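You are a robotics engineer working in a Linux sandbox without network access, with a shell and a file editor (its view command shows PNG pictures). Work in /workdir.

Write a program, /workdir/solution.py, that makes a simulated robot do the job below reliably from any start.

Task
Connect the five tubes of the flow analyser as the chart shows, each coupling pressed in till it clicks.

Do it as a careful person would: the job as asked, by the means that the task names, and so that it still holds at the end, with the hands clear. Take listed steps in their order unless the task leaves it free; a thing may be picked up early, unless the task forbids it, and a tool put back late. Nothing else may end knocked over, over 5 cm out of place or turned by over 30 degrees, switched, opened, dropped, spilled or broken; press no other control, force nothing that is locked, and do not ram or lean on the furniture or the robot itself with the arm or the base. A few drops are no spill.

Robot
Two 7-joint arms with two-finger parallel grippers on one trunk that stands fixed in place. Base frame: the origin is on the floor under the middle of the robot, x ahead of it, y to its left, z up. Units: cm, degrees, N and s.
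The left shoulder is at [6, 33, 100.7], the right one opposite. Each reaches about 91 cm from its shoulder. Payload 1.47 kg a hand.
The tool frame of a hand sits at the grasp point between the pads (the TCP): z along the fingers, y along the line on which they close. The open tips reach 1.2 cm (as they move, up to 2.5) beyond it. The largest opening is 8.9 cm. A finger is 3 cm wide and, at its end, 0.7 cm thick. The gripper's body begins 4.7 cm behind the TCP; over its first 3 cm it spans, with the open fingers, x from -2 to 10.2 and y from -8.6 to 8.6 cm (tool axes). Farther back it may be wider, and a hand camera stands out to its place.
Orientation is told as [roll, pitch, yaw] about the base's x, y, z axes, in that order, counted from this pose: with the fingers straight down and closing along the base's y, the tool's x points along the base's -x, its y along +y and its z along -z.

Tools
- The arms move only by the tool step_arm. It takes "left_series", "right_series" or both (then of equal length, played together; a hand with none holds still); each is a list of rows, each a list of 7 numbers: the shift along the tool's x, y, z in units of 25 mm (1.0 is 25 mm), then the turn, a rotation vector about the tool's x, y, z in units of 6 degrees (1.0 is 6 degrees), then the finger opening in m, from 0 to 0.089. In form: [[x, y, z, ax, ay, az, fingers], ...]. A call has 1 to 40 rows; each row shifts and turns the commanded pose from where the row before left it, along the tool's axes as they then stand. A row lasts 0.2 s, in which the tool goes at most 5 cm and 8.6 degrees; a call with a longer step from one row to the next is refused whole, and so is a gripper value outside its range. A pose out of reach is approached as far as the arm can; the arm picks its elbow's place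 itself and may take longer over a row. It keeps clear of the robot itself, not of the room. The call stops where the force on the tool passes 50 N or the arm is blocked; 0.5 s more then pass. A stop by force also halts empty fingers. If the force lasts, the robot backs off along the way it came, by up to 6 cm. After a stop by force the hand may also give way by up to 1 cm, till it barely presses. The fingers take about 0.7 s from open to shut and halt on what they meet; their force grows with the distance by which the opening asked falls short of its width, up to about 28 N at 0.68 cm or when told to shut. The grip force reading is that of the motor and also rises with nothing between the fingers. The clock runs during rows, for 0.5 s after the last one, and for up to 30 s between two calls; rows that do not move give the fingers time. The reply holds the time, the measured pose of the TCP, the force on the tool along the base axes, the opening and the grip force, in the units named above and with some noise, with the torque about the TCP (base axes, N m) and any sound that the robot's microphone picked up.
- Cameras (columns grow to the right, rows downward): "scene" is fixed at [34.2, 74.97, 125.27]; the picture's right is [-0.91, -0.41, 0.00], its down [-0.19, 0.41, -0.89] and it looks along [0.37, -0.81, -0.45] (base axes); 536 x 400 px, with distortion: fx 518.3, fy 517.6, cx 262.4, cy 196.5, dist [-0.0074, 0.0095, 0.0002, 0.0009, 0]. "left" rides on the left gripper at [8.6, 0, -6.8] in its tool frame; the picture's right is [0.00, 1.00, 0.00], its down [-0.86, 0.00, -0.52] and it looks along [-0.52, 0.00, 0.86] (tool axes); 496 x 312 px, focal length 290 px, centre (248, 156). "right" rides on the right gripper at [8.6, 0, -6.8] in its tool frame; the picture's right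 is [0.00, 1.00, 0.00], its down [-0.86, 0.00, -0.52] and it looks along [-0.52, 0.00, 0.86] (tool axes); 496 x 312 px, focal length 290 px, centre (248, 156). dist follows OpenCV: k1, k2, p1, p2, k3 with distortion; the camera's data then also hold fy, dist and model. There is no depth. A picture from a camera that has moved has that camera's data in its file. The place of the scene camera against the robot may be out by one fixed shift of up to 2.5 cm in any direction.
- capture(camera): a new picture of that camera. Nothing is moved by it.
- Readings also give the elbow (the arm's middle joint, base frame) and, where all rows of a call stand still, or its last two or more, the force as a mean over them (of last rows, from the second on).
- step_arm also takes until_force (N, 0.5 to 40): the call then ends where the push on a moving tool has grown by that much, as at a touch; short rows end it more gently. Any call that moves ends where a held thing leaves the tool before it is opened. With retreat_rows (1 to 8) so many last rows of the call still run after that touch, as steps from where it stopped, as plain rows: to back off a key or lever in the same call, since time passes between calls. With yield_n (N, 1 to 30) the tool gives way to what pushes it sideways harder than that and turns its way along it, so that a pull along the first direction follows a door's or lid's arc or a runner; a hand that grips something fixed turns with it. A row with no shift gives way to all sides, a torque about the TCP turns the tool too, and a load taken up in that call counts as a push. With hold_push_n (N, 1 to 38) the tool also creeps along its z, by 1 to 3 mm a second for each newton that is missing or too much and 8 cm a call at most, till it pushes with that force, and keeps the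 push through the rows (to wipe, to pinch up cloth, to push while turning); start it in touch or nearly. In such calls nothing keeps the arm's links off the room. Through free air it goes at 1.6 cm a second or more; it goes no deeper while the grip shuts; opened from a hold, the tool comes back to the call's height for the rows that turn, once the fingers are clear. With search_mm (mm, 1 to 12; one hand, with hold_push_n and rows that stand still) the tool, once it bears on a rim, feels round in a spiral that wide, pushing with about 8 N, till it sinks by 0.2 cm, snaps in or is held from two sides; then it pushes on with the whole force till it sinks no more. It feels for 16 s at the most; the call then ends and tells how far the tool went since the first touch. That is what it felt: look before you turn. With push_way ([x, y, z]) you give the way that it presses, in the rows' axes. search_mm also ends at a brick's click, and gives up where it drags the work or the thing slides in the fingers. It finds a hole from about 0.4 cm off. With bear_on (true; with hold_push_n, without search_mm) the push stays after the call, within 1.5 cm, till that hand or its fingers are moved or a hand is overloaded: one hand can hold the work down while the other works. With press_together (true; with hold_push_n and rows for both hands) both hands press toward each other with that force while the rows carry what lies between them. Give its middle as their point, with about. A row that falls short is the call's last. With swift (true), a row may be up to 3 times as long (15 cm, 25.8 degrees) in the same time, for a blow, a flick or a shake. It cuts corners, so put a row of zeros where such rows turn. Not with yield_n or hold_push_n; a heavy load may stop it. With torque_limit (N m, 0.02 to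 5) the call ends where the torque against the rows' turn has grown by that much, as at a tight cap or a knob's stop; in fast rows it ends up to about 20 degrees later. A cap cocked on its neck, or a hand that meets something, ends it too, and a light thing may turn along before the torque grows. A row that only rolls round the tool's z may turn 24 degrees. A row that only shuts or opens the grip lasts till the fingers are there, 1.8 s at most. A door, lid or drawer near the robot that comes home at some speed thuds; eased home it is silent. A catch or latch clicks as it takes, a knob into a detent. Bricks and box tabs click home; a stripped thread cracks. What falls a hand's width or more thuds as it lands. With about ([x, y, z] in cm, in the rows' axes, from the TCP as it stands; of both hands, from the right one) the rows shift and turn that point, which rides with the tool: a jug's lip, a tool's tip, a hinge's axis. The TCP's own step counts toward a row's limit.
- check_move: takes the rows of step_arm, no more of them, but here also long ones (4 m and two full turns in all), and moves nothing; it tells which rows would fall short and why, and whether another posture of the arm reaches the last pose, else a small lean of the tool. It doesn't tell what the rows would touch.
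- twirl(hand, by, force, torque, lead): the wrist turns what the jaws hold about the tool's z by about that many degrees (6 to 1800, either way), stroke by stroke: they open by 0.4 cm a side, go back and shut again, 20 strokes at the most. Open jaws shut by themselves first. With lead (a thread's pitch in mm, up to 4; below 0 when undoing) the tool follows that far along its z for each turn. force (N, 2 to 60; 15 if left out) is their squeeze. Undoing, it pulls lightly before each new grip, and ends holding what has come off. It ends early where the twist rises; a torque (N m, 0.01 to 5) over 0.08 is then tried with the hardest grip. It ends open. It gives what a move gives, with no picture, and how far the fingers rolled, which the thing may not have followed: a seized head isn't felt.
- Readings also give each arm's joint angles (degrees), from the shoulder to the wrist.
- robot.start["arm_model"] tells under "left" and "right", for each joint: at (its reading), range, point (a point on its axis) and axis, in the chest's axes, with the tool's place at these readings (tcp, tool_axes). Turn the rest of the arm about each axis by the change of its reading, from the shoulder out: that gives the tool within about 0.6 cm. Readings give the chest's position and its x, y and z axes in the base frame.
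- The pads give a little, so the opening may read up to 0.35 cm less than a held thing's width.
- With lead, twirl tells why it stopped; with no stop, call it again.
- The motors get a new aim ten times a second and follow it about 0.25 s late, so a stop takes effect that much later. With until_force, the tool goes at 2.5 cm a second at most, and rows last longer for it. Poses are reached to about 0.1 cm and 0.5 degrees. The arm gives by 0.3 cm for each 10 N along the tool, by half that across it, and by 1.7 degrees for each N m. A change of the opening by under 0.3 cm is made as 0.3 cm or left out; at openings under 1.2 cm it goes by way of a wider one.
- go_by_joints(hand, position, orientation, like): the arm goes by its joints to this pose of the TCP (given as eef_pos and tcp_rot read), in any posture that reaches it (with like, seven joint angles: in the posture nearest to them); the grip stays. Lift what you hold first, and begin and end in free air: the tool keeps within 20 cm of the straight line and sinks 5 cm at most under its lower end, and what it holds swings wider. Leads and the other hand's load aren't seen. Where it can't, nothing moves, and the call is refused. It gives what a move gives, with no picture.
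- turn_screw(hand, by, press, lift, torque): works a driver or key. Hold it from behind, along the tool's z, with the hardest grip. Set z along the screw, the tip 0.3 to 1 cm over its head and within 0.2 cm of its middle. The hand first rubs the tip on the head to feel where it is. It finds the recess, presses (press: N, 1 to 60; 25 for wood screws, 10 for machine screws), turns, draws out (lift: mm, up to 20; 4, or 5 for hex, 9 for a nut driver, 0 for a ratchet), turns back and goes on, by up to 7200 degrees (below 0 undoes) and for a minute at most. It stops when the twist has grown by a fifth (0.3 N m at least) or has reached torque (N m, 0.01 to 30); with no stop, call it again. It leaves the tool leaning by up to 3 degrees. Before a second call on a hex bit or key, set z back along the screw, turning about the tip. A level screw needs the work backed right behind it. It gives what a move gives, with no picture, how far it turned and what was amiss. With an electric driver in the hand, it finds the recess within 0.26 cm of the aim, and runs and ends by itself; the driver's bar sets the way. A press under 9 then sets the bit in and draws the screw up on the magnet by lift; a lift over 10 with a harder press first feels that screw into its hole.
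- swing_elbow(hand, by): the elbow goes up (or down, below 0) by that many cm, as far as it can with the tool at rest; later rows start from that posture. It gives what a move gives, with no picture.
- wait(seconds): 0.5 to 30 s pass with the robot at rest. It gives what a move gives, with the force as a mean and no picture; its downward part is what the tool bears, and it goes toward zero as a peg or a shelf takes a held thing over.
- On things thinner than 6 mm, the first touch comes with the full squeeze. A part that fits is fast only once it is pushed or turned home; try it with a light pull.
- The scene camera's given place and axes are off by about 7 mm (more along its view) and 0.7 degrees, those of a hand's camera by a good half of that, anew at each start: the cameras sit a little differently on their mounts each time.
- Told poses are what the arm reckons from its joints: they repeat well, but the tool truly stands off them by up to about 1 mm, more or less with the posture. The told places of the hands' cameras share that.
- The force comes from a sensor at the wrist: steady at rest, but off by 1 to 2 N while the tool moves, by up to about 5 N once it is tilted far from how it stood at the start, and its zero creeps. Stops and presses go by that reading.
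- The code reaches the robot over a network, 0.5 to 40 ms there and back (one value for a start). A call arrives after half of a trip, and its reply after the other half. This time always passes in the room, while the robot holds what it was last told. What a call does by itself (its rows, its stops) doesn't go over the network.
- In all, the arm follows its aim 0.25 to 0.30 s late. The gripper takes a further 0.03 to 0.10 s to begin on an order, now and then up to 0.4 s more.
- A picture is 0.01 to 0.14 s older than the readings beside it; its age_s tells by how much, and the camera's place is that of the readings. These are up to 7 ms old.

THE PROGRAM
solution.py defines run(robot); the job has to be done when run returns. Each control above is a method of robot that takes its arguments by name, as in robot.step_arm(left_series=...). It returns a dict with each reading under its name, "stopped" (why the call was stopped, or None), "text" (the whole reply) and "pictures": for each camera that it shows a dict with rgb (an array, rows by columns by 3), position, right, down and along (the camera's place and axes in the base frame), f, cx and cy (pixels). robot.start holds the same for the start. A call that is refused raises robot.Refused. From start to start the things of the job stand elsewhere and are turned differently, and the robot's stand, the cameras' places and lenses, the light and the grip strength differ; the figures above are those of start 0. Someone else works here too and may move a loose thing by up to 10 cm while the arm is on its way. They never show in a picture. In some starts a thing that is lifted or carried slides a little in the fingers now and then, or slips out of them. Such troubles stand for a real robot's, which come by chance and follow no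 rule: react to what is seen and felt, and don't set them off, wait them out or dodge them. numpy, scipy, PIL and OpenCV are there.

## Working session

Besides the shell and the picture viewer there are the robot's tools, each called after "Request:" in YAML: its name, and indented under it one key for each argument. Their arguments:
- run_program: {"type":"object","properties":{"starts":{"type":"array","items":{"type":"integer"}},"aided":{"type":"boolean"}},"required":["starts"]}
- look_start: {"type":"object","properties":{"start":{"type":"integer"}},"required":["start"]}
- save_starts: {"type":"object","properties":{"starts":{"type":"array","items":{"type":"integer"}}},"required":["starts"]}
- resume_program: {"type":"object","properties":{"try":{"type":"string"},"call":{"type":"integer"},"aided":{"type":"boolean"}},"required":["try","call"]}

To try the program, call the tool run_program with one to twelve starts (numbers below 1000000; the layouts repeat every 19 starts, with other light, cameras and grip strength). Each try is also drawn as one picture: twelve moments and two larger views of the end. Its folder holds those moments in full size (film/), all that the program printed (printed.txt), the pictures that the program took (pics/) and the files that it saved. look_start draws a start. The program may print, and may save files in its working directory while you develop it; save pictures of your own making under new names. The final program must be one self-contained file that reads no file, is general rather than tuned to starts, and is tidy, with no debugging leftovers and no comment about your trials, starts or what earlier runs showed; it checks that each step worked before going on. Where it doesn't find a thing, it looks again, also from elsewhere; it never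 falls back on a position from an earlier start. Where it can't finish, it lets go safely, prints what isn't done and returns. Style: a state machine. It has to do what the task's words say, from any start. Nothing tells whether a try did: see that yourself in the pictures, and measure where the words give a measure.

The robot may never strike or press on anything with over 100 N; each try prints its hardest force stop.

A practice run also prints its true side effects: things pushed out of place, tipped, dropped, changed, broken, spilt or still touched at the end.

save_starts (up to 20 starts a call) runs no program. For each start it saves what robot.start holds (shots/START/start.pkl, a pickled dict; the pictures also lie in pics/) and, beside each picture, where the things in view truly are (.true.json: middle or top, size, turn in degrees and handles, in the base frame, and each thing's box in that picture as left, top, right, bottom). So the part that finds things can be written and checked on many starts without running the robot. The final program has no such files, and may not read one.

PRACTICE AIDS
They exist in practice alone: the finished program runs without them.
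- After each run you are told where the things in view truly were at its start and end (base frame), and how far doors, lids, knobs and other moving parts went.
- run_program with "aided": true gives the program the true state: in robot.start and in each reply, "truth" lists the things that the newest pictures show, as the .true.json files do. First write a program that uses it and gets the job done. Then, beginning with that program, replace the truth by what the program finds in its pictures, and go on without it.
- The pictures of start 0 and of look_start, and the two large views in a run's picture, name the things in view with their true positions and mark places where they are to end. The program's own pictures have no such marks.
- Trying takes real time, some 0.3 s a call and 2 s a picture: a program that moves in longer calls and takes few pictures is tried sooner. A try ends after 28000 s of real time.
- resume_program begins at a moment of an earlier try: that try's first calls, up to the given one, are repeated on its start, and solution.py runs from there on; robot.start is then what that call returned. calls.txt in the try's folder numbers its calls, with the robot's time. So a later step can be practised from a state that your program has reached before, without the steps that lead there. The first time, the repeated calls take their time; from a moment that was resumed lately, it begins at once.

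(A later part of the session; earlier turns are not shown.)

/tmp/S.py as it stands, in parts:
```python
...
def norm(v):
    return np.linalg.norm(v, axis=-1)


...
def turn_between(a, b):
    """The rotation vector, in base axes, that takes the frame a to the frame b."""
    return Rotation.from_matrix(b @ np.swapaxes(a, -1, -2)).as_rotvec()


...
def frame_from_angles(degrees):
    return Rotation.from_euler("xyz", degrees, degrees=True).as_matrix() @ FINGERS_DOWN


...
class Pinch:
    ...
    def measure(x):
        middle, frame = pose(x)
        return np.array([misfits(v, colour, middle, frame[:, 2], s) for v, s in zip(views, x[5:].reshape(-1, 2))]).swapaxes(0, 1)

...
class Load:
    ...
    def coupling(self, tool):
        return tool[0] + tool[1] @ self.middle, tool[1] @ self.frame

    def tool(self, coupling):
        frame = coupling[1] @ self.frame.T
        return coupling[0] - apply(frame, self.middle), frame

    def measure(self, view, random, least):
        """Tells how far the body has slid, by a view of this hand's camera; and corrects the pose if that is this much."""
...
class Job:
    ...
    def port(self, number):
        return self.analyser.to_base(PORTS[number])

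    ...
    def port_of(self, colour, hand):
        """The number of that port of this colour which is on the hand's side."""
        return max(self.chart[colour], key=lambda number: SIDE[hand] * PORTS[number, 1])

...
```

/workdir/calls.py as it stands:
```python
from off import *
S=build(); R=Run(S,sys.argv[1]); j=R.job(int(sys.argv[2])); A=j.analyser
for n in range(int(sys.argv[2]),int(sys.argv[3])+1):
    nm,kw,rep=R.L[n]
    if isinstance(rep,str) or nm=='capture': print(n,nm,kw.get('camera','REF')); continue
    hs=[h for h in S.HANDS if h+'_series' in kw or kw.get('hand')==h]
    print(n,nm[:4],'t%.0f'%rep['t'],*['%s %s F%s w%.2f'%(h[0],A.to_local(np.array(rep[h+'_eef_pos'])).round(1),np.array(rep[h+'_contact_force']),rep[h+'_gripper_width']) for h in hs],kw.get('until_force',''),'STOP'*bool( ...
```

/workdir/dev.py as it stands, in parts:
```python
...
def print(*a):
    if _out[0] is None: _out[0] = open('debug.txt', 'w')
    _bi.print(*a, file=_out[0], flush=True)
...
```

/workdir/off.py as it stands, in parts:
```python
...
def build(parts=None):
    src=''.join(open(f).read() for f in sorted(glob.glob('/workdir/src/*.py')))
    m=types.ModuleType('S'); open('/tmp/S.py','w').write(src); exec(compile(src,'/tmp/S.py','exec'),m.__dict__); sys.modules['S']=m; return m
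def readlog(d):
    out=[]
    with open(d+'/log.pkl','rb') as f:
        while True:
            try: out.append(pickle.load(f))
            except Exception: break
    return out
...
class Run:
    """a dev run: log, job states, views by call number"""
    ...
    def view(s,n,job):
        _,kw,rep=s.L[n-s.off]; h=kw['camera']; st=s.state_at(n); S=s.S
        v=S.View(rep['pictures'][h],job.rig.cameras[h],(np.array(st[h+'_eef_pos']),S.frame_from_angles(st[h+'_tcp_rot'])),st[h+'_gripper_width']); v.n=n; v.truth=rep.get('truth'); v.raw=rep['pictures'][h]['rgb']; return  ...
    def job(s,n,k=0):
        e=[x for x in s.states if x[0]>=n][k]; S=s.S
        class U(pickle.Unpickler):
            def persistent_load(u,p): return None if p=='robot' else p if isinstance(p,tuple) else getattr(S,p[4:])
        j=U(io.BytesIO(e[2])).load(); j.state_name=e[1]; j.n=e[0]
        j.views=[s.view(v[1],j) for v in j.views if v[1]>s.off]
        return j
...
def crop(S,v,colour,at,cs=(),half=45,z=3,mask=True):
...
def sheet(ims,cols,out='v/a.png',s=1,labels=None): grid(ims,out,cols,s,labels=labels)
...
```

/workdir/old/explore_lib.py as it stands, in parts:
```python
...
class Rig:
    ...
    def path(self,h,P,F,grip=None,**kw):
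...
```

```bash
cd /workdir; sed -n '/== take \[73\]/,/== change_ends/p' runs/021_start27/debug.txt | cut -c1-220; echo; sed -n '/== take \[171\]/,/== recover/p' runs/021_start27/debug.txt | cut -c1-260; cat pic.py; python3 pic.py 021_start27 60 120 4 0.7
```

```text
== take [73] t114 real350
     fit [0.75 0.57 0.67 0.8  0.65] moved [-0.   -0.05  0.  ] [ 0. -0.  0.]
     fit [0.75 0.55 0.69 0.82 0.65 0.88] moved [ 0.05  0.   -0.01] [-0.  1. -0.]
     slid 0.73
== try_again [82] t127 real393
== inspect [84] t133 real409
     at [-3.52 -7.63 25.91] pin [-0.31 -0.13 -0.94] spigot [ 0.42 -0.91 -0.02] vs hang [ 1.89 -1.92 -8.56] len 6.5 err [0.1  0.04 0.05] tilt 19/19 yaw 25/13.0 views 4
== trace [92] t143 real449
== present [92] t143 real449
== take [92] t143 real450
     fit [0.78 0.7  0.63 0.72 0.78] moved [-0.11 -0.04  0.03] [-0.  2. -0.]
     fit [0.78 0.68 0.6  0.72 0.75 0.8 ] moved [ 0.07  0.03 -0.06] [ 0.  1. -0.]
== try_again [98] t152 real479
== inspect [99] t157 real490
   [103] go_by_joints REFUSED it found no way there; nothing moved
   [105] go_by_joints REFUSED it found no way there; nothing moved
     at [-3.5  -7.54 25.87] pin [-0.28 -0.17 -0.94] spigot [ 0.41 -0.91  0.04] vs hang [ 1.91 -1.83 -8.6 ] len 6.5 err [ 0.06 -0.01  0.06] tilt 19/20 yaw 23/13.0 views 4
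== trace [113] t170 real536
== present [113] t170 real537
== take [113] t170 real538
     fit [0.8  0.57 0.72 0.85 0.42] moved [ 0.83  0.13 -0.11] [-0.  1.  0.]
== try_again [118] t178 real556
== inspect [119] t182 real564
   [123] go_by_joints REFUSED it found no way there; nothing moved
   [125] go_by_joints REFUSED it found no way there; nothing moved
     at [-4.94 -7.81 24.5 ] pin [0.31 0.56 0.77] spigot [ 0.84 -0.54  0.06] vs hang [ 0.47 -2.1  -9.98] len 6.5 err [ 0.41 -0.21  1.41] tilt 140/164 yaw 54/12.0 views 5
== trace [141] t208 real637
== present [141] t208 real639
== change_ends [141] t208 real639

== take [171] t262 real743
   [174] go_by_joints REFUSED it found no way there; nothing moved
     fit [1.   0.95 0.82 0.82 0.82] moved [-0.08 -0.05  0.02] [0. 0. 0.]
     fit [1.   0.97 0.86 0.85 0.72 0.65] moved [ 0.05 -0.05 -0.02] [ 0. -1.  0.]
== try_again [180] t275 real763
== inspect [181] t279 real769
     at [ 1.85 -7.92 27.03] pin [0.09 0.35 0.93] spigot [ 0.99  0.02 -0.11] vs hang [ 2.22  2.93 12.03] len 31.4 err [-0.03  0.02  0.13] tilt 159/161 yaw 94/-81.0 views 4
== trace [191] t294 real802
== present [191] t294 real803
== take [191] t294 real804
   [195] go_by_joints REFUSED it found no way there; nothing moved
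     fit [0.97 0.85 0.89 0.82 0.85] moved [ 0.08 -0.14 -0.1 ] [ 0. -0.  0.]
     fit [0.97 0.85 0.86 0.68 0.88 0.85] moved [ 0.    0.02 -0.03] [ 0. -0.  0.]
     slid 0.42
     port 10 right in hand [-0.37 -0.    2.44] slant 60+  w 1.48 at [ 1.93  9.96 26.93]
== carry [204] t312 real842
     approach 2.5
== plug [205] t328 real880
     CLEAR
   [207] t332 step_arm stopped=row 6 (right hand): the force on the tool changed by as much as was asked; the  heard=None  
     slid 0.12
   [212] t341 step_arm stopped=row 6 (right hand): the force on the tool changed by as much as was asked; the  heard=None  
   [213] t346 step_arm stopped=row 6 (right hand): it sank and bears again, or is held from two sides; the com heard=None   the right tool went since the first touch: [0.33, 0.0, -1.53]
     slid 0.47
     CLEAR
   [220] t360 step_arm stopped=row 7 (right hand): the force on the tool changed by as much as was asked; the  heard=None  
   [221] t368 step_arm stopped=row 6 (right hand): it sank and bears again, or is held from two sides; the com heard=None   the right tool went since the first touch: [0.08, -0.06, -1.23]
     slid 0.16
     CLEAR
   [225] t374 step_arm stopped=row 5 (right hand): the force on the tool changed by as much as was asked; the  heard=None  
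   [228] t382 step_arm stopped=row 8 (right hand): the force on the tool changed by as much as was asked; the  heard=None  
   [229] t389 step_arm stopped=row 6 (right hand): it sank and bears again, or is held from two sides; the com heard=None   the right tool went since the first touch: [-0.26, 0.03, -1.01]
     slid 0.19
     CLEAR
   [233] t395 step_arm stopped=row 6 (right hand): the force on the tool changed by as much as was asked; the  heard=None  
   [236] t403 step_arm stopped=row 7 (right hand): the force on the tool changed by as much as was asked; the  heard=None  
   [237] t407 step_arm stopped=row 6 (right hand): it sank and bears again, or is held from two sides; the com heard=None   the right tool went since the first touch: [-0.23, 0.03, -0.83]
     slid 0.06
     CLEAR
   [241] t413 step_arm stopped=row 6 (right hand): the force on the tool changed by as much as was asked; the  heard=None  
   [244] t421 step_arm stopped=row 7 (right hand): the force on the tool changed by as much as was asked; the  heard=None  
   [245] t425 step_arm stopped=row 6 (right hand): it sank and bears again, or is held from two sides; the com heard=None   the right tool went since the first touch: [-0.16, 0.05, -0.77]
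SETBACK the orange coupling doesn't click into port 10
== recover [246] t427 real1143
# pic.py RUN a b [cols] [scale]: pictures of calls a..b, or a list a,b,c
from off import *
d=sorted(glob.glob('/workdir/runs/%s*'%sys.argv[1]))[0]; L=readlog(d)
if ',' in sys.argv[2]: ns=[int(x) for x in sys.argv[2].split(',') if x]; rest=sys.argv[3:]
else: ns=range(int(sys.argv[2]),int(sys.argv[3])+1); rest=sys.argv[4:]
ims=[];lab=[]
for n in ns:
    if n<len(L) and L[n][0]=='capture':
        h=L[n][1]['camera']; im=L[n][2]['pictures'][h]['rgb'][...,::-1]; ims.append((255*(im/255.)**0.75).astype(np.uint8)); lab.append('%d %s'%(n,h[0]))
grid(ims,'v/a.png',int(rest[0]) if rest else 3,float(rest[1]) if len(rest)>1 else 1,labels=lab); print(lab)
['62 l', '63 r', '65 l', '68 l', '70 l', '71 r', '73 l', '77 l', '79 l', '82 l', '87 l', '89 l', '90 r', '92 l', '96 l', '98 l', '102 l', '108 l', '109 r', '111 l', '113 l', '118 l']
```

```bash
cd /workdir; python3 pic.py 021_start27 77,79,82,96,98,118,176,178,180,199,201,204,209,210,215,216,217,222,223,231 4 0.8;  python3 calls.py 021_start27 76 84; python3 calls.py 021_start27 95 100; python3 calls.py 021_start27 176 181;  python3 calls.py 021_start27 200 222
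```

```text
['77 l', '79 l', '82 l', '96 l', '98 l', '118 l', '178 r', '180 r', '199 r', '201 r', '204 r', '210 r', '215 r', '223 r', '231 r']
76 step t120 l [-2.1  5.2 34.6] F[ 0.9 -1.4 -0.6] w4.13   
77 capture left
78 step t122 l [-2.7 -1.5 30.3] F[ 0.8 -1.2 -0.4] w4.13   
79 capture left
80 step t126 l [-3.3 -5.9 27.6] F[ 1.  -1.3 -0.3] w4.13 5  
81 step t127 l [-3.3 -5.8 27.6] F[ 0.9 -1.3 -0.3] w1.48   
82 capture left
83 step t128 l [-3.3 -5.8 27.6] F[ 1.  -1.4 -0.4] w4.17   
84 step t133 l [-2.4  1.8 32.4] F[ 0.9 -1.3 -0.5] w4.17 4  
95 step t151 l [-6.6  5.3 33.6] F[ 0.9 -1.3  0. ] w4.21   
96 capture left
97 step t152 l [-5.  -1.3 29.6] F[ 0.8 -1.2  0.2] w4.21   
98 capture left
99 step t157 l [-7.1  6.5 33.7] F[ 1.  -1.2 -0.3] w4.21 4  
100 step t158 l [-7.1  6.5 33.7] F[ 0.9 -1.3  0. ] w0.00   
176 go_b t272 r [-9.9 -7.6 17.3] F[ 0.1  0.1 -0.3] w4.21   
177 step t273 r [-9.9 -7.6 17.3] F[ 0.2  0.  -0.3] w4.21   
178 capture right
179 step t275 r [-3.6 -7.9 22.1] F[-0.1 -0.1 -0.5] w4.21   
180 capture right
181 step t279 r [-10.7  -7.4  16.6] F[0.2 0.3 0. ] w4.21 4  
200 step t307 r [-4.4 -8.2 23.4] F[ 0.3  0.1 -0.2] w4.17   
201 capture right
202 step t310 r [-0.1 -8.2 25.5] F[ 0.2  0.  -0.5] w4.17 5  
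203 step t312 r [-0.1 -8.2 25.5] F[ 0.1  0.  -0.5] w1.48   
204 capture right
205 step t328 l [ 5.3 -0.3 10.3] F[ 0.1 -1.3  0.3] w1.48 r [ -2.  -17.9   8.3] F[0.3 1.5 0.1] w1.48 9.0  
206 step t330 r [ -1.7 -19.1   5.2] F[0.6 1.5 0.1] w1.48 5  
207 step t332 r [ -1.7 -19.1   4.3] F[0.5 1.2 0.1] w1.48 3 STOP 
208 step t337 r [ -1.2 -17.2   4.3] F[ 0.4  0.  -0.1] w1.48 5  
209 step t338 r [ -1.2 -17.3   6.4] F[ 0.1  0.1 -0.5] w1.48   
210 capture right
211 step t339 r [ -1.9 -18.    5.1] F[ 0.  -0.1 -0.2] w1.48 5  
212 step t341 r [ -1.8 -18.    4.2] F[ 0.2  0.  -0.1] w1.48 3 STOP 
213 step t346 r [ -1.4 -18.    2.5] F[0.  0.5 1.6] w1.48  STOP 
214 step t349 r [ -1.4 -17.9   5.4] F[ 0.1  0.  -0.4] w1.48 20  
215 capture right
216 step t350 r [ -1.6 -17.1   4.1] F[ 0.1  0.  -0.2] w1.48 5  
217 step t352 r [ -1.4 -17.    2.9] F[ 0.3  0.  -0.2] w1.48 3  
218 step t357 r [ -3.1 -18.    2.9] F[ 0.3  0.5 -0.2] w1.48 5  
219 step t358 r [ -2.1 -17.9   4.2] F[ 0.1  0.1 -0.1] w1.48 5  
220 step t360 r [ -2.1 -17.9   2.9] F[0.3 0.1 0.1] w1.48 3 STOP 
221 step t368 r [ -2.  -18.    1.7] F[0.  0.  2.9] w1.48  STOP 
222 step t370 r [ -2.  -17.9   4.7] F[ 0.3  0.1 -0.3] w1.48 20  
```

View /workdir/v/a.png

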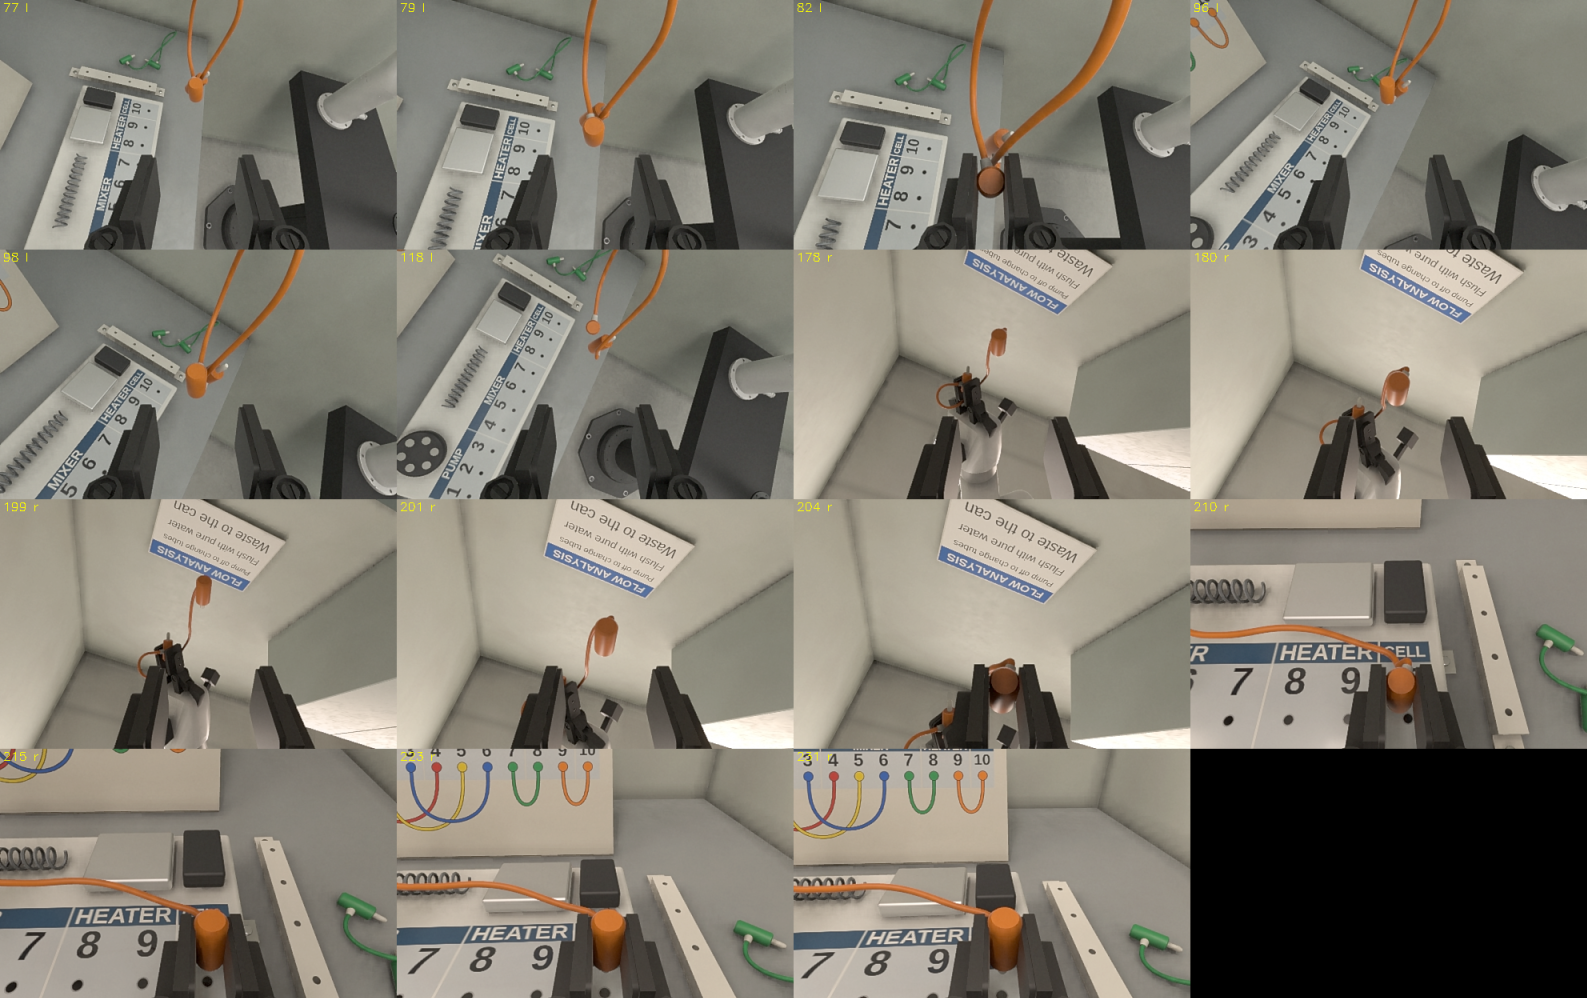

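```bash
cd /workdir; cat off.py | sed -n 1,200p | cut -c1-200
```

```text
import pickle,glob,numpy as np,cv2,sys,importlib,types
from tools import grid
def build(parts=None):
    src=''.join(open(f).read() for f in sorted(glob.glob('/workdir/src/*.py')))
    m=types.ModuleType('S'); open('/tmp/S.py','w').write(src); exec(compile(src,'/tmp/S.py','exec'),m.__dict__); sys.modules['S']=m; return m
def readlog(d):
    out=[]
    with open(d+'/log.pkl','rb') as f:
        while True:
            try: out.append(pickle.load(f))
            except Exception: break
    return out
def rundir(s): return sorted(glob.glob('/workdir/runs/*_start%d'%s))[-1]
def shots(d):
    """list of (hand, picture, state, truth)"""
    L=readlog(d); st=L[0][2]; out=[]
    for name,kw,rep in L[1:]:
        if isinstance(rep,str): continue
        if name=='capture': out.append((kw['camera'],rep['pictures'][kw['camera']],st,rep.get('truth')))
        elif 'left_eef_pos' in rep: st=rep
    return L[0][2],out
SURVEY={s-38:sorted(glob.glob('/workdir/runs/01[345]_start%d'%s))[0] for s in range(38,57)}
def views_of(S,d):
    st,sh=shots(d); cams={h:S.Camera(h) for h in S.HANDS}; V=[]
    for h,p,s,t in sh:
        v=S.View(p,cams[h],(np.array(s[h+'_eef_pos']),S.frame_from_angles(s[h+'_tcp_rot'])),s[h+'_gripper_width']); v.truth=t; v.raw=p['rgb']; v.state=s; V.append(v)
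    return st,V
def calibrated(S,k):
    st,V=views_of(S,SURVEY[k]); m,t,mounts=pickle.load(open('/workdir/v/cal.pkl','rb'))[k]
    for v in V: v.camera.mount=mounts[v.camera.hand]; v.settle()
    return st,V,S.Analyser(m,t)
def ortho(v,A,u0,u1,v0,v1,w,ppc,ticks=0):
    U,W=np.meshgrid(np.arange(u1,u0,-1/ppc),np.arange(v1,v0,-1/ppc),indexing='ij')
    px=v.project(A.to_base(np.stack([U,W,np.full_like(U,w)],-1)))[0].astype(np.float32)
    im=cv2.remap((np.clip(v.rgb,0,1)*255).astype(np.uint8)[...,::-1].copy(),px,None,cv2.INTER_CUBIC)
    if ticks:
        for u in np.arange(np.ceil(u0/ticks)*ticks,u1,ticks):
            r=int((u1-u)*ppc); cv2.line(im,(0,r),(8,r),(0,255,255),1); cv2.putText(im,'%g'%u,(9,r+4),0,0.35,(0,255,255),1)
        for u in np.arange(np.ceil(v0/ticks)*ticks,v1,ticks):
            r=int((v1-u)*ppc); cv2.line(im,(r,0),(r,8),(0,255,255),1); cv2.putText(im,'%g'%u,(r-8,19),0,0.35,(0,255,255),1)
    return im
BGR=dict(zip(("red","orange","yellow","green","blue"),[(0,0,255),(0,140,255),(0,230,230),(0,220,0),(255,120,0)]))
def room_of(S,V,A):
    R=S.Room(); A.furnish(R)
    c=S.read_chart(V[3]) or S.read_chart(V[8]) or (None,A.to_base([30,0,7.5]),0)
    S.put_chart(R,c[1],c[2]); return R
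class Plan:
    """top view with a side view below"""
    def __init__(s,A,S,v0=-50,v1=48,ppc=10,u0=-17,u1=30,h=14):
        s.A,s.v1,s.ppc,s.u1,s.u0,s.h=A,v1,ppc,u1,u0,h; s.im=np.full((int((u1-u0+h)*ppc),int((v1-v0)*ppc),3),30,np.uint8)
        for n,(lo,hi) in S.FIXTURES.items():
            cv2.rectangle(s.im,s.top(lo),s.top(hi),(90,90,90),1)
            if n not in('table','wall'): cv2.rectangle(s.im,s.side(lo),s.side(hi),(70,70,70),1)
    def top(s,l): return int((s.v1-l[1])*s.ppc),int((s.u1-l[0])*s.ppc)
    def side(s,l): return int((s.v1-l[1])*s.ppc),int((s.u1-s.u0+s.h-6-l[2])*s.ppc)
    def dots(s,P,col,r=1,th=-1):
        for l in s.A.to_local(np.reshape(P,(-1,3))):
            cv2.circle(s.im,s.top(l),r,col,th); cv2.circle(s.im,s.side(l),r,col,th)
    def line(s,P,col,th=1):
        L=s.A.to_local(np.reshape(P,(-1,3)))
        for f in (s.top,s.side): cv2.polylines(s.im,[np.array([f(l) for l in L],np.int32)],False,col,th)
import io,os
np.set_printoptions(suppress=True,linewidth=200,precision=2)
class Run:
    """a dev run: log, job states, views by call number"""
    def __init__(s,S,name):
        s.S=S; s.d=sorted(glob.glob('/workdir/runs/%s*'%name))[0]; s.L=readlog(s.d); s.states=[]
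        with open(s.d+'/states.pkl','rb') as f:
            while True:
                try: s.states.append(pickle.load(f))
                except Exception: break
        s.off=s.states[0][0]
    def state_at(s,n):
        return next(r for _,_,r in s.L[n-s.off::-1] if not isinstance(r,str) and 'left_eef_pos' in r)
    def view(s,n,job):
        _,kw,rep=s.L[n-s.off]; h=kw['camera']; st=s.state_at(n); S=s.S
        v=S.View(rep['pictures'][h],job.rig.cameras[h],(np.array(st[h+'_eef_pos']),S.frame_from_angles(st[h+'_tcp_rot'])),st[h+'_gripper_width']); v.n=n; v.truth=rep.get('truth'); v.raw=rep['pictures'
    def job(s,n,k=0):
        e=[x for x in s.states if x[0]>=n][k]; S=s.S
        class U(pickle.Unpickler):
            def persistent_load(u,p): return None if p=='robot' else p if isinstance(p,tuple) else getattr(S,p[4:])
        j=U(io.BytesIO(e[2])).load(); j.state_name=e[1]; j.n=e[0]
        j.views=[s.view(v[1],j) for v in j.views if v[1]>s.off]
        return j
    def views(s,a,b,job): return [s.view(n,job) for n in range(a,b+1) if n-s.off<len(s.L) and s.L[n-s.off][0]=='capture']
def bgr(v): return (np.clip(v.rgb,0,1)*255).astype(np.uint8)[...,::-1].copy()
def crop(S,v,colour,at,cs=(),half=45,z=3,mask=True):
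    c=v.project(np.array(at,float))[0]; M=np.array([[z,0,z*(half-c[0])],[0,z,z*(half-c[1])]]); size=(2*half*z,)*2
    im=cv2.warpAffine(bgr(v),M,size,flags=cv2.INTER_CUBIC)
    if mask:
        m=cv2.warpAffine(v.edges(colour).astype(np.float32),M,size,borderValue=9)<0
        cv2.drawContours(im,cv2.findContours(m.astype(np.uint8),cv2.RETR_LIST,cv2.CHAIN_APPROX_NONE)[0],-1,(255,0,255),1)
    P=lambda p:tuple(((v.project(p)[0]-c+half)*z).astype(int))
    for m,f in cs:
        for p,w in zip(*S.outline(m,f[:,2],v.eye)):
            if w>.5: cv2.circle(im,P(p),1,(255,255,0),-1)
        cv2.line(im,P(m+1.5*f[:,2]),P(m+2.75*f[:,2]),(0,255,0),1); cv2.line(im,P(m+.75*f[:,0]),P(m+2*f[:,0]),(255,255,255),1)
    return im
def case(S,f):
    c=types.SimpleNamespace(**pickle.load(open(f,'rb'))); c.name=os.path.basename(f)[:-4]; cams={h:S.Camera(h) for h in S.HANDS}
    for h in cams: cams[h].gains,cams[h].mount=c.cams[h]
    c.all=[]
    for n,h,p,st,t in c.raw:
        v=S.View(p,cams[h],(np.array(st[h+'_eef_pos']),S.frame_from_angles(st[h+'_tcp_rot'])),st[h+'_gripper_width']); v.n=n; v.truth=t; c.all.append(v)
    c.views=c.all[:c.count]; c.A=S.Analyser(*c.A); c.room=S.Room(); c.room.boxes=c.boxes
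    T=[t for v in c.views[::-1] for t in (v.truth or []) if t['name']==c.colour+' coupling']; c.true=[]
    for t in T:
        if all(S.norm(np.array(t['centre'])-u['centre'])>1 for u in c.true): c.true.append(t)
    return c
def sheet(ims,cols,out='v/a.png',s=1,labels=None): grid(ims,out,cols,s,labels=labels)
def traces(S,k):
    m,t,boxes,D=pickle.load(open('/workdir/v/traces%d.pkl'%(k%2),'rb'))[k]; A=S.Analyser(m,t); R=S.Room(); R.boxes=boxes; T={}
    for c,d in D.items(): T[c]=S.Tube.__new__(S.Tube); T[c].__dict__=d; T[c].course=T[c].balls()[:,:3]
    return A,R,T
```

```bash
cd /workdir; cat > t_slip.py <<'EOF'
from off import *
S=build(); R=Run(S,sys.argv[1]); n0=int(sys.argv[2]); j=R.job(n0); print(j.state_name,j.n)
ld=j.load; print('load',ld.middle,ld.frame[:,2],ld.frame[:,0])
num=j.port_of(ld.colour,ld.hand); print('port',j.port(num))
ims=[]
for n in map(int,sys.argv[3].split(',')):
    v=R.view(n,j); T=[t for t in v.truth if t['name']==ld.colour+' coupling']; t=min(T,key=lambda t:S.norm(np.array(t['centre'])-v.tool[0]))
    c=ld.coupling(v.tool); print(n,'tcp',v.tool[0],'fingers',v.tool[1][:,2],'true centre',t['centre'],'in tool',(np.array(t['centre'])-v.tool[0])@v.tool[1],'believed',(c[0]+0.3*c[1][:,0]+0.62*c[1][:,2]-v.tool[0])@v.tool[1],'tilt',t.get('tilt'),'believed',np.degrees(np.arccos(-c[1][2,2])).round())
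    ims.append(crop(S,v,ld.colour,c[0],[c],half=70,z=2,mask=False))
    s=ld.measure(v,j.random,0.3 if n==int(sys.argv[3].split(',')[0]) else 0.1); print('    slid',s,ld.middle,np.degrees(np.arctan2(-ld.frame[0,2],ld.frame[2,2])))
sheet(ims,4)
EOF
python3 t_slip.py 021_start27 205 210,215,223,231,239; python3 - <<'EOF'
import sys; sys.path.insert(0,'/workdir')
from off import *
L=readlog('/workdir/runs/021_start27')
for n in (203,213,221,229): print(n,L[n][2]['text'][:900],'\n',{k:v for k,v in L[n][2].items() if 'force' in k or 'torque' in k})
EOF
```

```text
plug 205
load [-0.37 -0.    2.44] [-0.87 -0.    0.5 ] [0.49 0.24 0.84]
port [ 62.28 -17.54  77.94]
210 tcp [ 61.1  -16.81  84.3 ] fingers [ 0.87 -0.01 -0.5 ] true centre [63.2, -16.9, 82.2] in tool [-0.76  0.05  2.87] believed [-0.76  0.07  3.  ] tilt 5 believed 0.0
    slid 0.11447836959402395 [-0.37 -0.    2.44] 59.990176004678794
215 tcp [ 60.89 -17.48  83.34] fingers [ 0.95 -0.03 -0.32] true centre [62.9, -17.6, 82.4] in tool [-0.24  0.05  2.21] believed [-0.76  0.07  3.  ] tilt 9 believed 11.0
    slid 0.3110009876957955 [-0.13  0.    2.24] 76.25315358036322
223 tcp [ 60.3  -17.48  82.6 ] fingers [ 1.   -0.04 -0.06] true centre [62.5, -17.6, 82.3] in tool [-0.18  0.03  2.22] believed [-0.67  0.08  2.67] tilt 6 believed 11.0
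    slid 0.20660037121224378 [0.05 0.   2.15] 79.92459674291256
231 tcp [ 60.3  -17.46  82.48] fingers [ 1.   -0.05 -0.01] true centre [62.5, -17.6, 82.2] in tool [-0.25  0.03  2.21] believed [-0.5   0.08  2.55] tilt 6 believed 9.0
    slid 0.15803551259332133 [0.19 0.   2.07] 83.12943568904176
239 tcp [ 60.24 -17.44  82.46] fingers [ 1.   -0.06 -0.  ] true centre [62.4, -17.6, 82.2] in tool [-0.26  0.04  2.17] believed [-0.39  0.08  2.43] tilt 6 believed 7.0
    slid 0.06948802804475061 [0.19 0.   2.07] 83.12943568904176
203 t: 311.7
left_eef_pos: [63.71, -6.29, 121.51]
left_tcp_rot: [47.2, 10.4, -142.1]
left_contact_force: [0.8, -0.4, 0.3]
left_mean force: [0.84, -0.41, 0.33]
left_torque: [0.07, 0.14, -0.05]
left_gripper_width: 1.48
left_grasp_force: 27.7
left_joint angles: [6.4, 14.7, 31.2, 82.5, -1.1, 37.1, 67.2]
left_elbow: [17.41, 28.99, 127.91]
right_eef_pos: [62.18, -7.71, 103.47]
right_tcp_rot: [-142.0, -55.1, 135.9]
right_contact_force: [0.1, 0.0, -0.5]
right_mean force: [0.15, 0.03, -0.5]
right_torque: [0.02, -0.08, 0.02]
right_gripper_width: 1.48
right_grasp_force: 28.0
right_joint angles: [37.5, 22.6, -0.4, 130.1, -146.8, 94.3, -39.4]
right_elbow: [18.81, -23.18, 125.7]
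right joints allow a turn about the tool's z of: [240.0, -140.0]
chest position: [-0.03, 0.01, 100.69]
chest axes: [[1.0, 0.0, 0.0], [0.0, 1.0, 0.0], [0.0, 0.0, 1.0]] 
 {'left_contact_force': [0.8, -0.4, 0.3], 'left_mean force': [0.84, -0.41, 0.33], 'left_torque': [0.07, 0.14, -0.05], 'left_grasp_force': 27.7, 'right_contact_force': [0.1, 0.0, -0.5], 'right_mean force': [0.15, 0.03, -0.5], 'right_torque': [0.02, -0.08, 0.02], 'right_grasp_force': 28.0}
213 t: 346.2
left_eef_pos: [67.58, 0.09, 88.23]
left_tcp_rot: [30.4, 11.3, -141.8]
left_contact_force: [0.4, -0.3, 0.0]
left_mean force: [0.38, -0.31, -0.01]
left_torque: [-0.03, 0.09, -0.05]
left_gripper_width: 1.48
left_grasp_force: 27.7
left_joint angles: [11.8, 33.4, 17.2, 100.7, -15.6, 15.6, 72.6]
left_elbow: [25.6, 27.3, 122.39]
right_eef_pos: [60.83, -17.5, 80.4]
right_tcp_rot: [1.1, 71.5, 179.3]
right_contact_force: [0.0, 0.5, 1.6]
right_mean force: [-3.56, -0.81, 18.82]
right_torque: [0.04, -0.19, 0.07]
right_gripper_width: 1.48
right_grasp_force: 27.8
right_joint angles: [6.6, 27.0, 16.5, 134.2, -150.6, 56.9, 162.7]
right_elbow: [23.51, -29.49, 124.49]
right joints allow a turn about the tool's z of: [70.0, -360.0]
the right tool went since the first touch: [0.33, 0.0, -1.53]
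chest position: [-0.03, 0.01, 100.69]
chest axes: [[1.0, 0.0, 0.0], [0.0, 1.0, 0.0], [0.0, 0.0, 1.0]]
stopp 
 {'left_contact_force': [0.4, -0.3, 0.0], 'left_mean force': [0.38, -0.31, -0.01], 'left_torque': [-0.03, 0.09, -0.05], 'left_grasp_force': 27.7, 'right_contact_force': [0.0, 0.5, 1.6], 'right_mean force': [-3.56, -0.81, 18.82], 'right_torque': [0.04, -0.19, 0.07], 'right_grasp_force': 27.8}
221 t: 367.8
left_eef_pos: [67.57, 0.09, 88.23]
left_tcp_rot: [30.4, 11.3, -141.8]
left_contact_force: [0.3, -0.2, 0.0]
left_mean force: [0.41, -0.16, 0.08]
left_torque: [-0.05, 0.09, -0.06]
left_gripper_width: 1.48
left_grasp_force: 28.0
left_joint angles: [11.8, 33.4, 17.2, 100.7, -15.6, 15.6, 72.6]
left_elbow: [25.62, 27.3, 122.39]
right_eef_pos: [60.25, -17.49, 79.6]
right_tcp_rot: [2.0, 86.8, 179.8]
right_contact_force: [0.0, 0.0, 2.9]
right_mean force: [-2.6, -0.44, 12.91]
right_torque: [0.05, 0.05, 0.03]
right_gripper_width: 1.48
right_grasp_force: 28.1
right_joint angles: [10.4, 37.1, 15.6, 136.8, -154.5, 84.3, 168.4]
right_elbow: [27.11, -27.71, 120.98]
right joints allow a turn about the tool's z of: [30.0, -360.0]
the right tool went since the first touch: [0.08, -0.06, -1.23]
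chest position: [-0.03, 0.01, 100.69]
chest axes: [[1.0, 0.0, 0.0001], [0.0, 1.0, 0.0], [-0.0001, 0.0, 1. 
 {'left_contact_force': [0.3, -0.2, 0.0], 'left_mean force': [0.41, -0.16, 0.08], 'left_torque': [-0.05, 0.09, -0.06], 'left_grasp_force': 28.0, 'right_contact_force': [0.0, 0.0, 2.9], 'right_mean force': [-2.6, -0.44, 12.91], 'right_torque': [0.05, 0.05, 0.03], 'right_grasp_force': 28.1}
229 t: 389.0
left_eef_pos: [67.56, 0.07, 88.22]
left_tcp_rot: [30.4, 11.3, -141.8]
left_contact_force: [0.3, -0.2, 0.1]
left_mean force: [0.28, -0.22, 0.09]
left_torque: [-0.05, 0.09, -0.06]
left_gripper_width: 1.48
left_grasp_force: 28.1
left_joint angles: [11.9, 33.4, 17.1, 100.7, -15.6, 15.6, 72.6]
left_elbow: [25.49, 27.29, 122.41]
right_eef_pos: [60.22, -17.47, 79.5]
right_tcp_rot: [12.0, 89.3, -170.8]
right_contact_force: [0.4, -0.3, 3.3]
right_mean force: [-1.64, -0.15, 18.47]
right_torque: [0.07, 0.06, 0.07]
right_gripper_width: 1.48
right_grasp_force: 28.2
right_joint angles: [10.8, 39.4, 15.8, 136.3, -154.3, 88.7, 168.5]
right_elbow: [27.79, -27.4, 120.12]
right joints allow a turn about the tool's z of: [30.0, -360.0]
the right tool went since the first touch: [-0.26, 0.03, -1.01]
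chest position: [-0.03, 0.01, 100.69]
chest axes: [[1.0, 0.0, 0.0], [0.0, 1.0, 0.0], [0.0, 0.0, 1.0]] 
 {'left_contact_force': [0.3, -0.2, 0.1], 'left_mean force': [0.28, -0.22, 0.09], 'left_torque': [-0.05, 0.09, -0.06], 'left_grasp_force': 28.1, 'right_contact_force': [0.4, -0.3, 3.3], 'right_mean force': [-1.64, -0.15, 18.47], 'right_torque': [0.07, 0.06, 0.07], 'right_grasp_force': 28.2}
```

View /workdir/v/a.png

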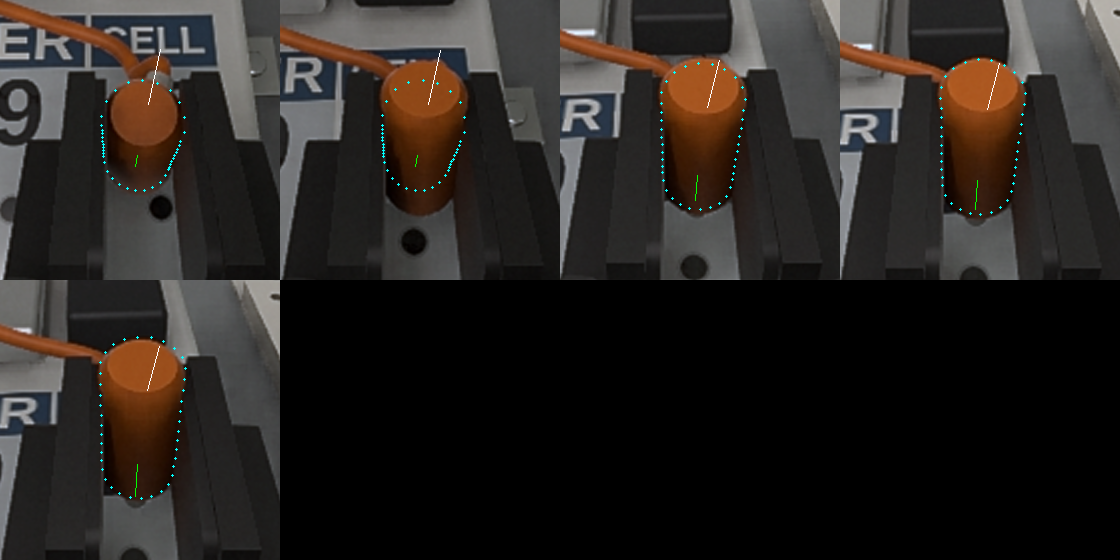

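```bash
cd /workdir; cat > t_press.py <<'EOF'
from off import *
S=build()
for d in sorted(glob.glob('runs/0%s*'%sys.argv[1])):
    if not os.path.exists(d+'/log.pkl'): continue
    L=readlog(d); st=L[0][2]
    for n,(name,kw,rep) in enumerate(L):
        if isinstance(rep,str) or name=='start': continue
        if name=='step_arm' and 'hold_push_n' in kw:
            h='left' if 'left_series' in kw else 'right'
            f0,f1=S.frame_from_angles(st[h+'_tcp_rot']),S.frame_from_angles(rep[h+'_tcp_rot'])
            sl=np.degrees(np.arcsin(f0[2,0]))
            print(d[5:],n,h[0],'slant %4.0f'%sl,'turn',np.degrees(S.turn_between(f0,f1)@f0).round(0),'move',(np.array(rep[h+'_eef_pos'])-st[h+'_eef_pos']).round(2),'F',rep.get(h+'_mean force',[0,0,0])[2],'grip',rep[h+'_grasp_force'],'dt %.1f'%(rep['t']-st['t']),rep.get('heard') and 'SNAP', 'search' if 'search_mm' in kw else 'plain',str(rep['stopped']).split(':')[-1][:25])
        if 'left_eef_pos' in rep: st=rep
EOF
python3 t_press.py '1[89]'; python3 t_press.py 2; python3 - <<'EOF'
import sys; sys.path.insert(0,'/workdir')
from off import *
L=readlog('/workdir/runs/021_start27')
print(L[213][2]['stopped'])
EOF
```

```text
018_start0 117 r slant   26 turn [1. 2. 0.] move [-0.1   0.02 -1.35] F 13.7 grip 28.1 dt 3.7 SNAP search  it sank and bears again,
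018_start0 184 r slant   37 turn [ 1.  3. -1.] move [-0.13 -0.05 -1.21] F 12.37 grip 28.0 dt 3.8 SNAP search  it sank and bears again,
018_start0 300 l slant   20 turn [0. 0. 0.] move [-0.01  0.09 -1.15] F 13.6 grip 27.5 dt 3.5 SNAP search  it sank and bears again,
018_start0 362 l slant   49 turn [ 0.  4. -0.] move [-0.11  0.01 -1.23] F 13.14 grip 28.0 dt 3.5 SNAP search  it sank and bears again,
018_start0 433 l slant   36 turn [-1.  3.  0.] move [-0.16  0.11 -1.24] F 11.65 grip 27.8 dt 5.0 SNAP search  it sank and bears again,
018_start0 476 l slant   26 turn [ 0.  2. -0.] move [-0.26 -0.02 -1.19] F 11.85 grip 28.0 dt 5.2 SNAP search  it sank and bears again,
018_start0 558 l slant   26 turn [ 0.  2. -0.] move [-0.22  0.01 -1.21] F 11.21 grip 27.8 dt 5.4 SNAP search  it sank and bears again,
018_start39 85 l slant    9 turn [ 0. -0. -0.] move [-0.36  0.07 -1.68] F 14.26 grip 28.4 dt 7.9 SNAP search  it sank and bears again,
018_start39 123 l slant   14 turn [ 0. -0.  0.] move [-0.07 -0.04 -1.15] F 11.63 grip 27.8 dt 4.2 SNAP search  it sank and bears again,
018_start39 205 l slant   60 turn [ 2.  7. -1.] move [-0.16 -0.09 -1.96] F 13.27 grip 27.7 dt 4.6 SNAP search  it sank and bears again,
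018_start39 348 l slant   54 turn [ 1.  6. -0.] move [-0.1  -0.01 -1.34] F 13.37 grip 27.7 dt 4.1 SNAP search  it sank and bears again,
018_start39 412 r slant    9 turn [ 0. -1.  0.] move [ 0.05 -0.13 -1.39] F 12.26 grip 27.9 dt 5.3 SNAP search  it sank and bears again,
018_start39 448 r slant   37 turn [-0.  2.  0.] move [-0.1  -0.12 -1.15] F 12.67 grip 27.9 dt 3.8 SNAP search  it sank and bears again,
018_start39 507 r slant   43 turn [-1.  2.  0.] move [-0.04  0.02 -1.05] F 13.2 grip 27.6 dt 3.8 SNAP search  it sank and bears again,
018_start39 676 r slant   37 turn [-1.  2. -0.] move [-0.08 -0.03 -1.16] F 13.73 grip 28.1 dt 3.8 SNAP search  it sank and bears again,
018_start42 71 l slant   37 turn [-1.  2.  1.] move [-0.08  0.   -1.19] F 13.91 grip 28.4 dt 3.4 SNAP search  it sank and bears again,
018_start42 107 l slant   32 turn [-0.  2. -0.] move [ 0.04  0.08 -1.09] F 12.51 grip 28.0 dt 4.0 SNAP search  it sank and bears again,
018_start42 160 r slant   37 turn [-0.  2.  0.] move [-0.06 -0.02 -1.16] F 12.76 grip 27.7 dt 3.5 SNAP search  it sank and bears again,
019_start0 229 r slant   49 turn [-0.  4. -0.] move [-0.06 -0.07 -1.25] F 12.25 grip 28.1 dt 4.0 SNAP search  it sank and bears again,
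019_start0 240 l slant   20 turn [ 0.  1. -0.] move [-0.23  0.04 -1.26] F 10.72 grip 27.8 dt 7.1 SNAP search  it sank and bears again,
019_start0 332 l slant   -3 turn [-2. -0.  1.] move [-0.07  0.06 -1.32] F 13.83 grip 28.0 dt 4.8 SNAP search  it sank and bears again,
019_start0 341 r slant   20 turn [-1.  0. -0.] move [-0.12  0.26 -1.23] F 9.69 grip 27.4 dt 7.7 SNAP search  it sank and bears again,
019_start39 112 l slant   60 turn [ 1. 11. -1.] move [-0.27 -0.13 -1.6 ] F 16.62 grip 28.0 dt 4.7 SNAP search  it sank and bears again,
019_start39 123 r slant   60 turn [ 2. 12. -1.] move [-0.09 -0.21 -1.7 ] F 17.96 grip 27.7 dt 4.9 SNAP search  it sank and bears again,
019_start39 222 l slant   43 turn [-0.  2.  0.] move [-0.14  0.03 -1.07] F 11.89 grip 28.0 dt 3.7 SNAP search  it sank and bears again,
019_start39 232 r slant   20 turn [ 0.  0. -0.] move [ 0.04  0.03 -1.18] F 10.82 grip 27.9 dt 6.6 SNAP search  it sank and bears again,
019_start42 123 l slant    3 turn [-0. -0. -0.] move [ 0.    0.03 -1.19] F 13.54 grip 27.7 dt 3.5 SNAP search  it sank and bears again,
019_start42 132 r slant   49 turn [ 0. 11. -0.] move [-0.17 -0.06 -1.91] F 20.53 grip 28.4 dt 6.0 SNAP search  it sank and bears again,
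019_start42 253 l slant   60 turn [ 0. 11. -0.] move [ 0.04 -0.01 -1.91] F 18.06 grip 27.7 dt 4.6 SNAP search  it sank and bears again,
019_start42 263 r slant   60 turn [-1. 11.  0.] move [-0.27  0.   -1.67] F 15.43 grip 27.4 dt 6.5 SNAP search  it sank and bears again,
020_start57 103 l slant   37 turn [ 0.  2. -0.] move [-0.09 -0.03 -1.18] F 12.61 grip 27.8 dt 3.6 SNAP search  it sank and bears again,
020_start57 112 r slant   37 turn [ 0.  3. -0.] move [-0.16 -0.07 -1.78] F 11.65 grip 28.1 dt 7.1 SNAP search  it sank and bears again,
020_start57 199 r slant   43 turn [-0.  0. -1.] move [ 0.28 -0.71 -0.43] F 7.99 grip 28.4 dt 17.4 None search None
020_start57 200 r slant   43 turn [ 0.  0. -0.] move [ 0.03 -0.01 -0.02] F 29.84 grip 28.3 dt 1.8 None plain None
020_start57 205 r slant   40 turn [-1.  0. -0.] move [ 0.21 -0.78 -0.27] F 8.04 grip 28.5 dt 17.3 None search None
020_start57 206 r slant   40 turn [ 0.  0. -0.] move [ 0.03  0.   -0.02] F 30.21 grip 27.7 dt 1.8 None plain None
020_start57 211 r slant   40 turn [-0.  1. -0.] move [ 0.61 -0.17 -0.25] F 8.02 grip 27.8 dt 17.4 None search None
020_start57 212 r slant   40 turn [ 0.  1. -0.] move [ 0.02 -0.02 -0.02] F 29.59 grip 27.7 dt 1.8 None plain None
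020_start57 217 r slant   40 turn [-0.  1. -0.] move [ 0.6   0.16 -0.25] F 8.1 grip 28.1 dt 17.4 None search None
020_start57 218 r slant   40 turn [ 0.  0. -0.] move [ 0.02 -0.01 -0.02] F 29.33 grip 28.1 dt 1.7 None plain None
020_start57 331 l slant   26 turn [-0.  1.  0.] move [-0.06 -0.19 -1.19] F 12.46 grip 27.8 dt 3.6 SNAP search  it sank and bears again,
020_start57 340 r slant   20 turn [0. 1. 0.] move [-0.02 -0.02 -1.11] F 12.94 grip 27.7 dt 4.2 SNAP search  it sank and bears again,
020_start57 450 r slant   49 turn [ 1. 10. -0.] move [-0.24 -0.14 -1.55] F 16.71 grip 27.4 dt 4.6 SNAP search  it sank and bears again,
020_start57 461 l slant    9 turn [-0.  0.  0.] move [ 0.    0.01 -1.21] F 12.43 grip 27.4 dt 3.6 SNAP search  it sank and bears again,
020_start57 566 l slant   37 turn [1. 2. 0.] move [-0.13 -0.17 -1.24] F 11.03 grip 27.5 dt 4.6 SNAP search  it sank and bears again,
020_start59 106 l slant    3 turn [-0.  0.  0.] move [ 0.22 -0.18 -1.78] F 13.76 grip 27.9 dt 4.3 SNAP search  it sank and bears again,
020_start59 115 r slant   14 turn [-0. -0.  0.] move [-0.08 -0.02 -1.24] F 10.94 grip 27.9 dt 5.3 SNAP search  it sank and bears again,
020_start59 245 r slant   26 turn [-1.  2. -0.] move [ 0.13  0.   -1.21] F 12.5 grip 27.4 dt 3.7 SNAP search  it sank and bears again,
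020_start59 254 l slant   19 turn [-0. -0.  0.] move [-0.16  0.07 -0.65] F 9.11 grip 27.8 dt 7.0 None search  it sank and bears again,
020_start59 255 l slant   18 turn [ 0.  1. -0.] move [ 0.27 -0.13 -0.71] F 19.21 grip 28.0 dt 1.8 SNAP plain None
020_start59 351 r slant   60 turn [ 2.  8. -0.] move [ 0.09 -0.18 -1.57] F 17.7 grip 28.0 dt 4.3 SNAP search  it sank and bears again,
020_start59 360 l slant   49 turn [ 0.  9. -1.] move [-0.21  0.03 -1.78] F 16.0 grip 28.0 dt 4.9 SNAP search  it sank and bears again,
020_start59 480 l slant   -8 turn [ 0. -2. -0.] move [-0.09 -0.02 -1.23] F 10.91 grip 27.6 dt 4.5 SNAP search  it sank and bears again,
020_start59 489 r slant   49 turn [-1.  9.  1.] move [-0.47  0.15 -1.79] F 13.43 grip 28.0 dt 8.6 SNAP search  it sank and bears again,
020_start63 322 l slant   20 turn [ 0. -0. -0.] move [ 0.06 -0.04 -1.08] F 12.02 grip 27.5 dt 3.8 SNAP search  it sank and bears again,
020_start63 331 r slant   32 turn [-0.  2.  1.] move [ 0.03 -0.04 -1.24] F 12.63 grip 27.5 dt 3.2 SNAP search  it sank and bears again,
020_start63 420 r slant   43 turn [-1.  3.  1.] move [-0.13  0.03 -1.19] F 12.13 grip 27.2 dt 3.7 SNAP search  it sank and bears again,
020_start63 429 l slant   43 turn [-1.  3. -1.] move [ 0.    0.07 -1.27] F 10.48 grip 27.8 dt 3.9 None search  it sank and bears again,
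020_start63 430 l slant   46 turn [-0.  2. -0.] move [ 0.2  -0.13 -0.2 ] F 25.54 grip 28.2 dt 1.7 None plain None
020_start63 438 l slant   45 turn [-1.  3. -1.] move [ 0.11 -0.01 -1.11] F 11.66 grip 28.1 dt 3.7 SNAP search  it sank and bears again,
021_start25 240 r slant   43 turn [-1.  3.  0.] move [-0.1   0.04 -1.08] F 12.61 grip 27.8 dt 3.8 SNAP search  it sank and bears again,
021_start27 213 r slant   60 turn [-1. 12.  0.] move [ 0.31  0.01 -1.74] F 18.82 grip 27.8 dt 5.2 None search  it sank and bears again,
021_start27 221 r slant   76 turn [-1. 10. -0.] move [ 0.08 -0.06 -1.25] F 12.91 grip 28.1 dt 7.3 None search  it sank and bears again,
021_start27 229 r slant   80 turn [-0. 10. -0.] move [-0.06  0.03 -1.24] F 18.47 grip 28.2 dt 6.9 None search  it sank and bears again,
021_start27 237 r slant   82 turn [-0.  8.  0.] move [-0.2   0.02 -1.1 ] F 12.73 grip 27.9 dt 3.8 None search  it sank and bears again,
021_start27 245 r slant   82 turn [-1.  6.  0.] move [-0.06  0.01 -1.  ] F 10.78 grip 27.4 dt 3.3 None search  it sank and bears again,
021_start34 135 r slant   54 turn [-2.  8.  1.] move [-0.01  0.12 -1.71] F 17.18 grip 28.3 dt 4.2 SNAP search  it sank and bears again,
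021_start34 261 l slant   26 turn [-0.  1.  0.] move [-0.01  0.02 -1.13] F 12.44 grip 28.2 dt 3.9 SNAP search  it sank and bears again,
021_start34 274 r slant   23 turn [-0.  0.  0.] move [-0.04  0.05 -1.09] F 12.62 grip 27.9 dt 3.8 SNAP search  it sank and bears again,
stopped in row 6 (right hand): it sank and bears again, or is held from two sides; the commanded pose is now the measured one
```

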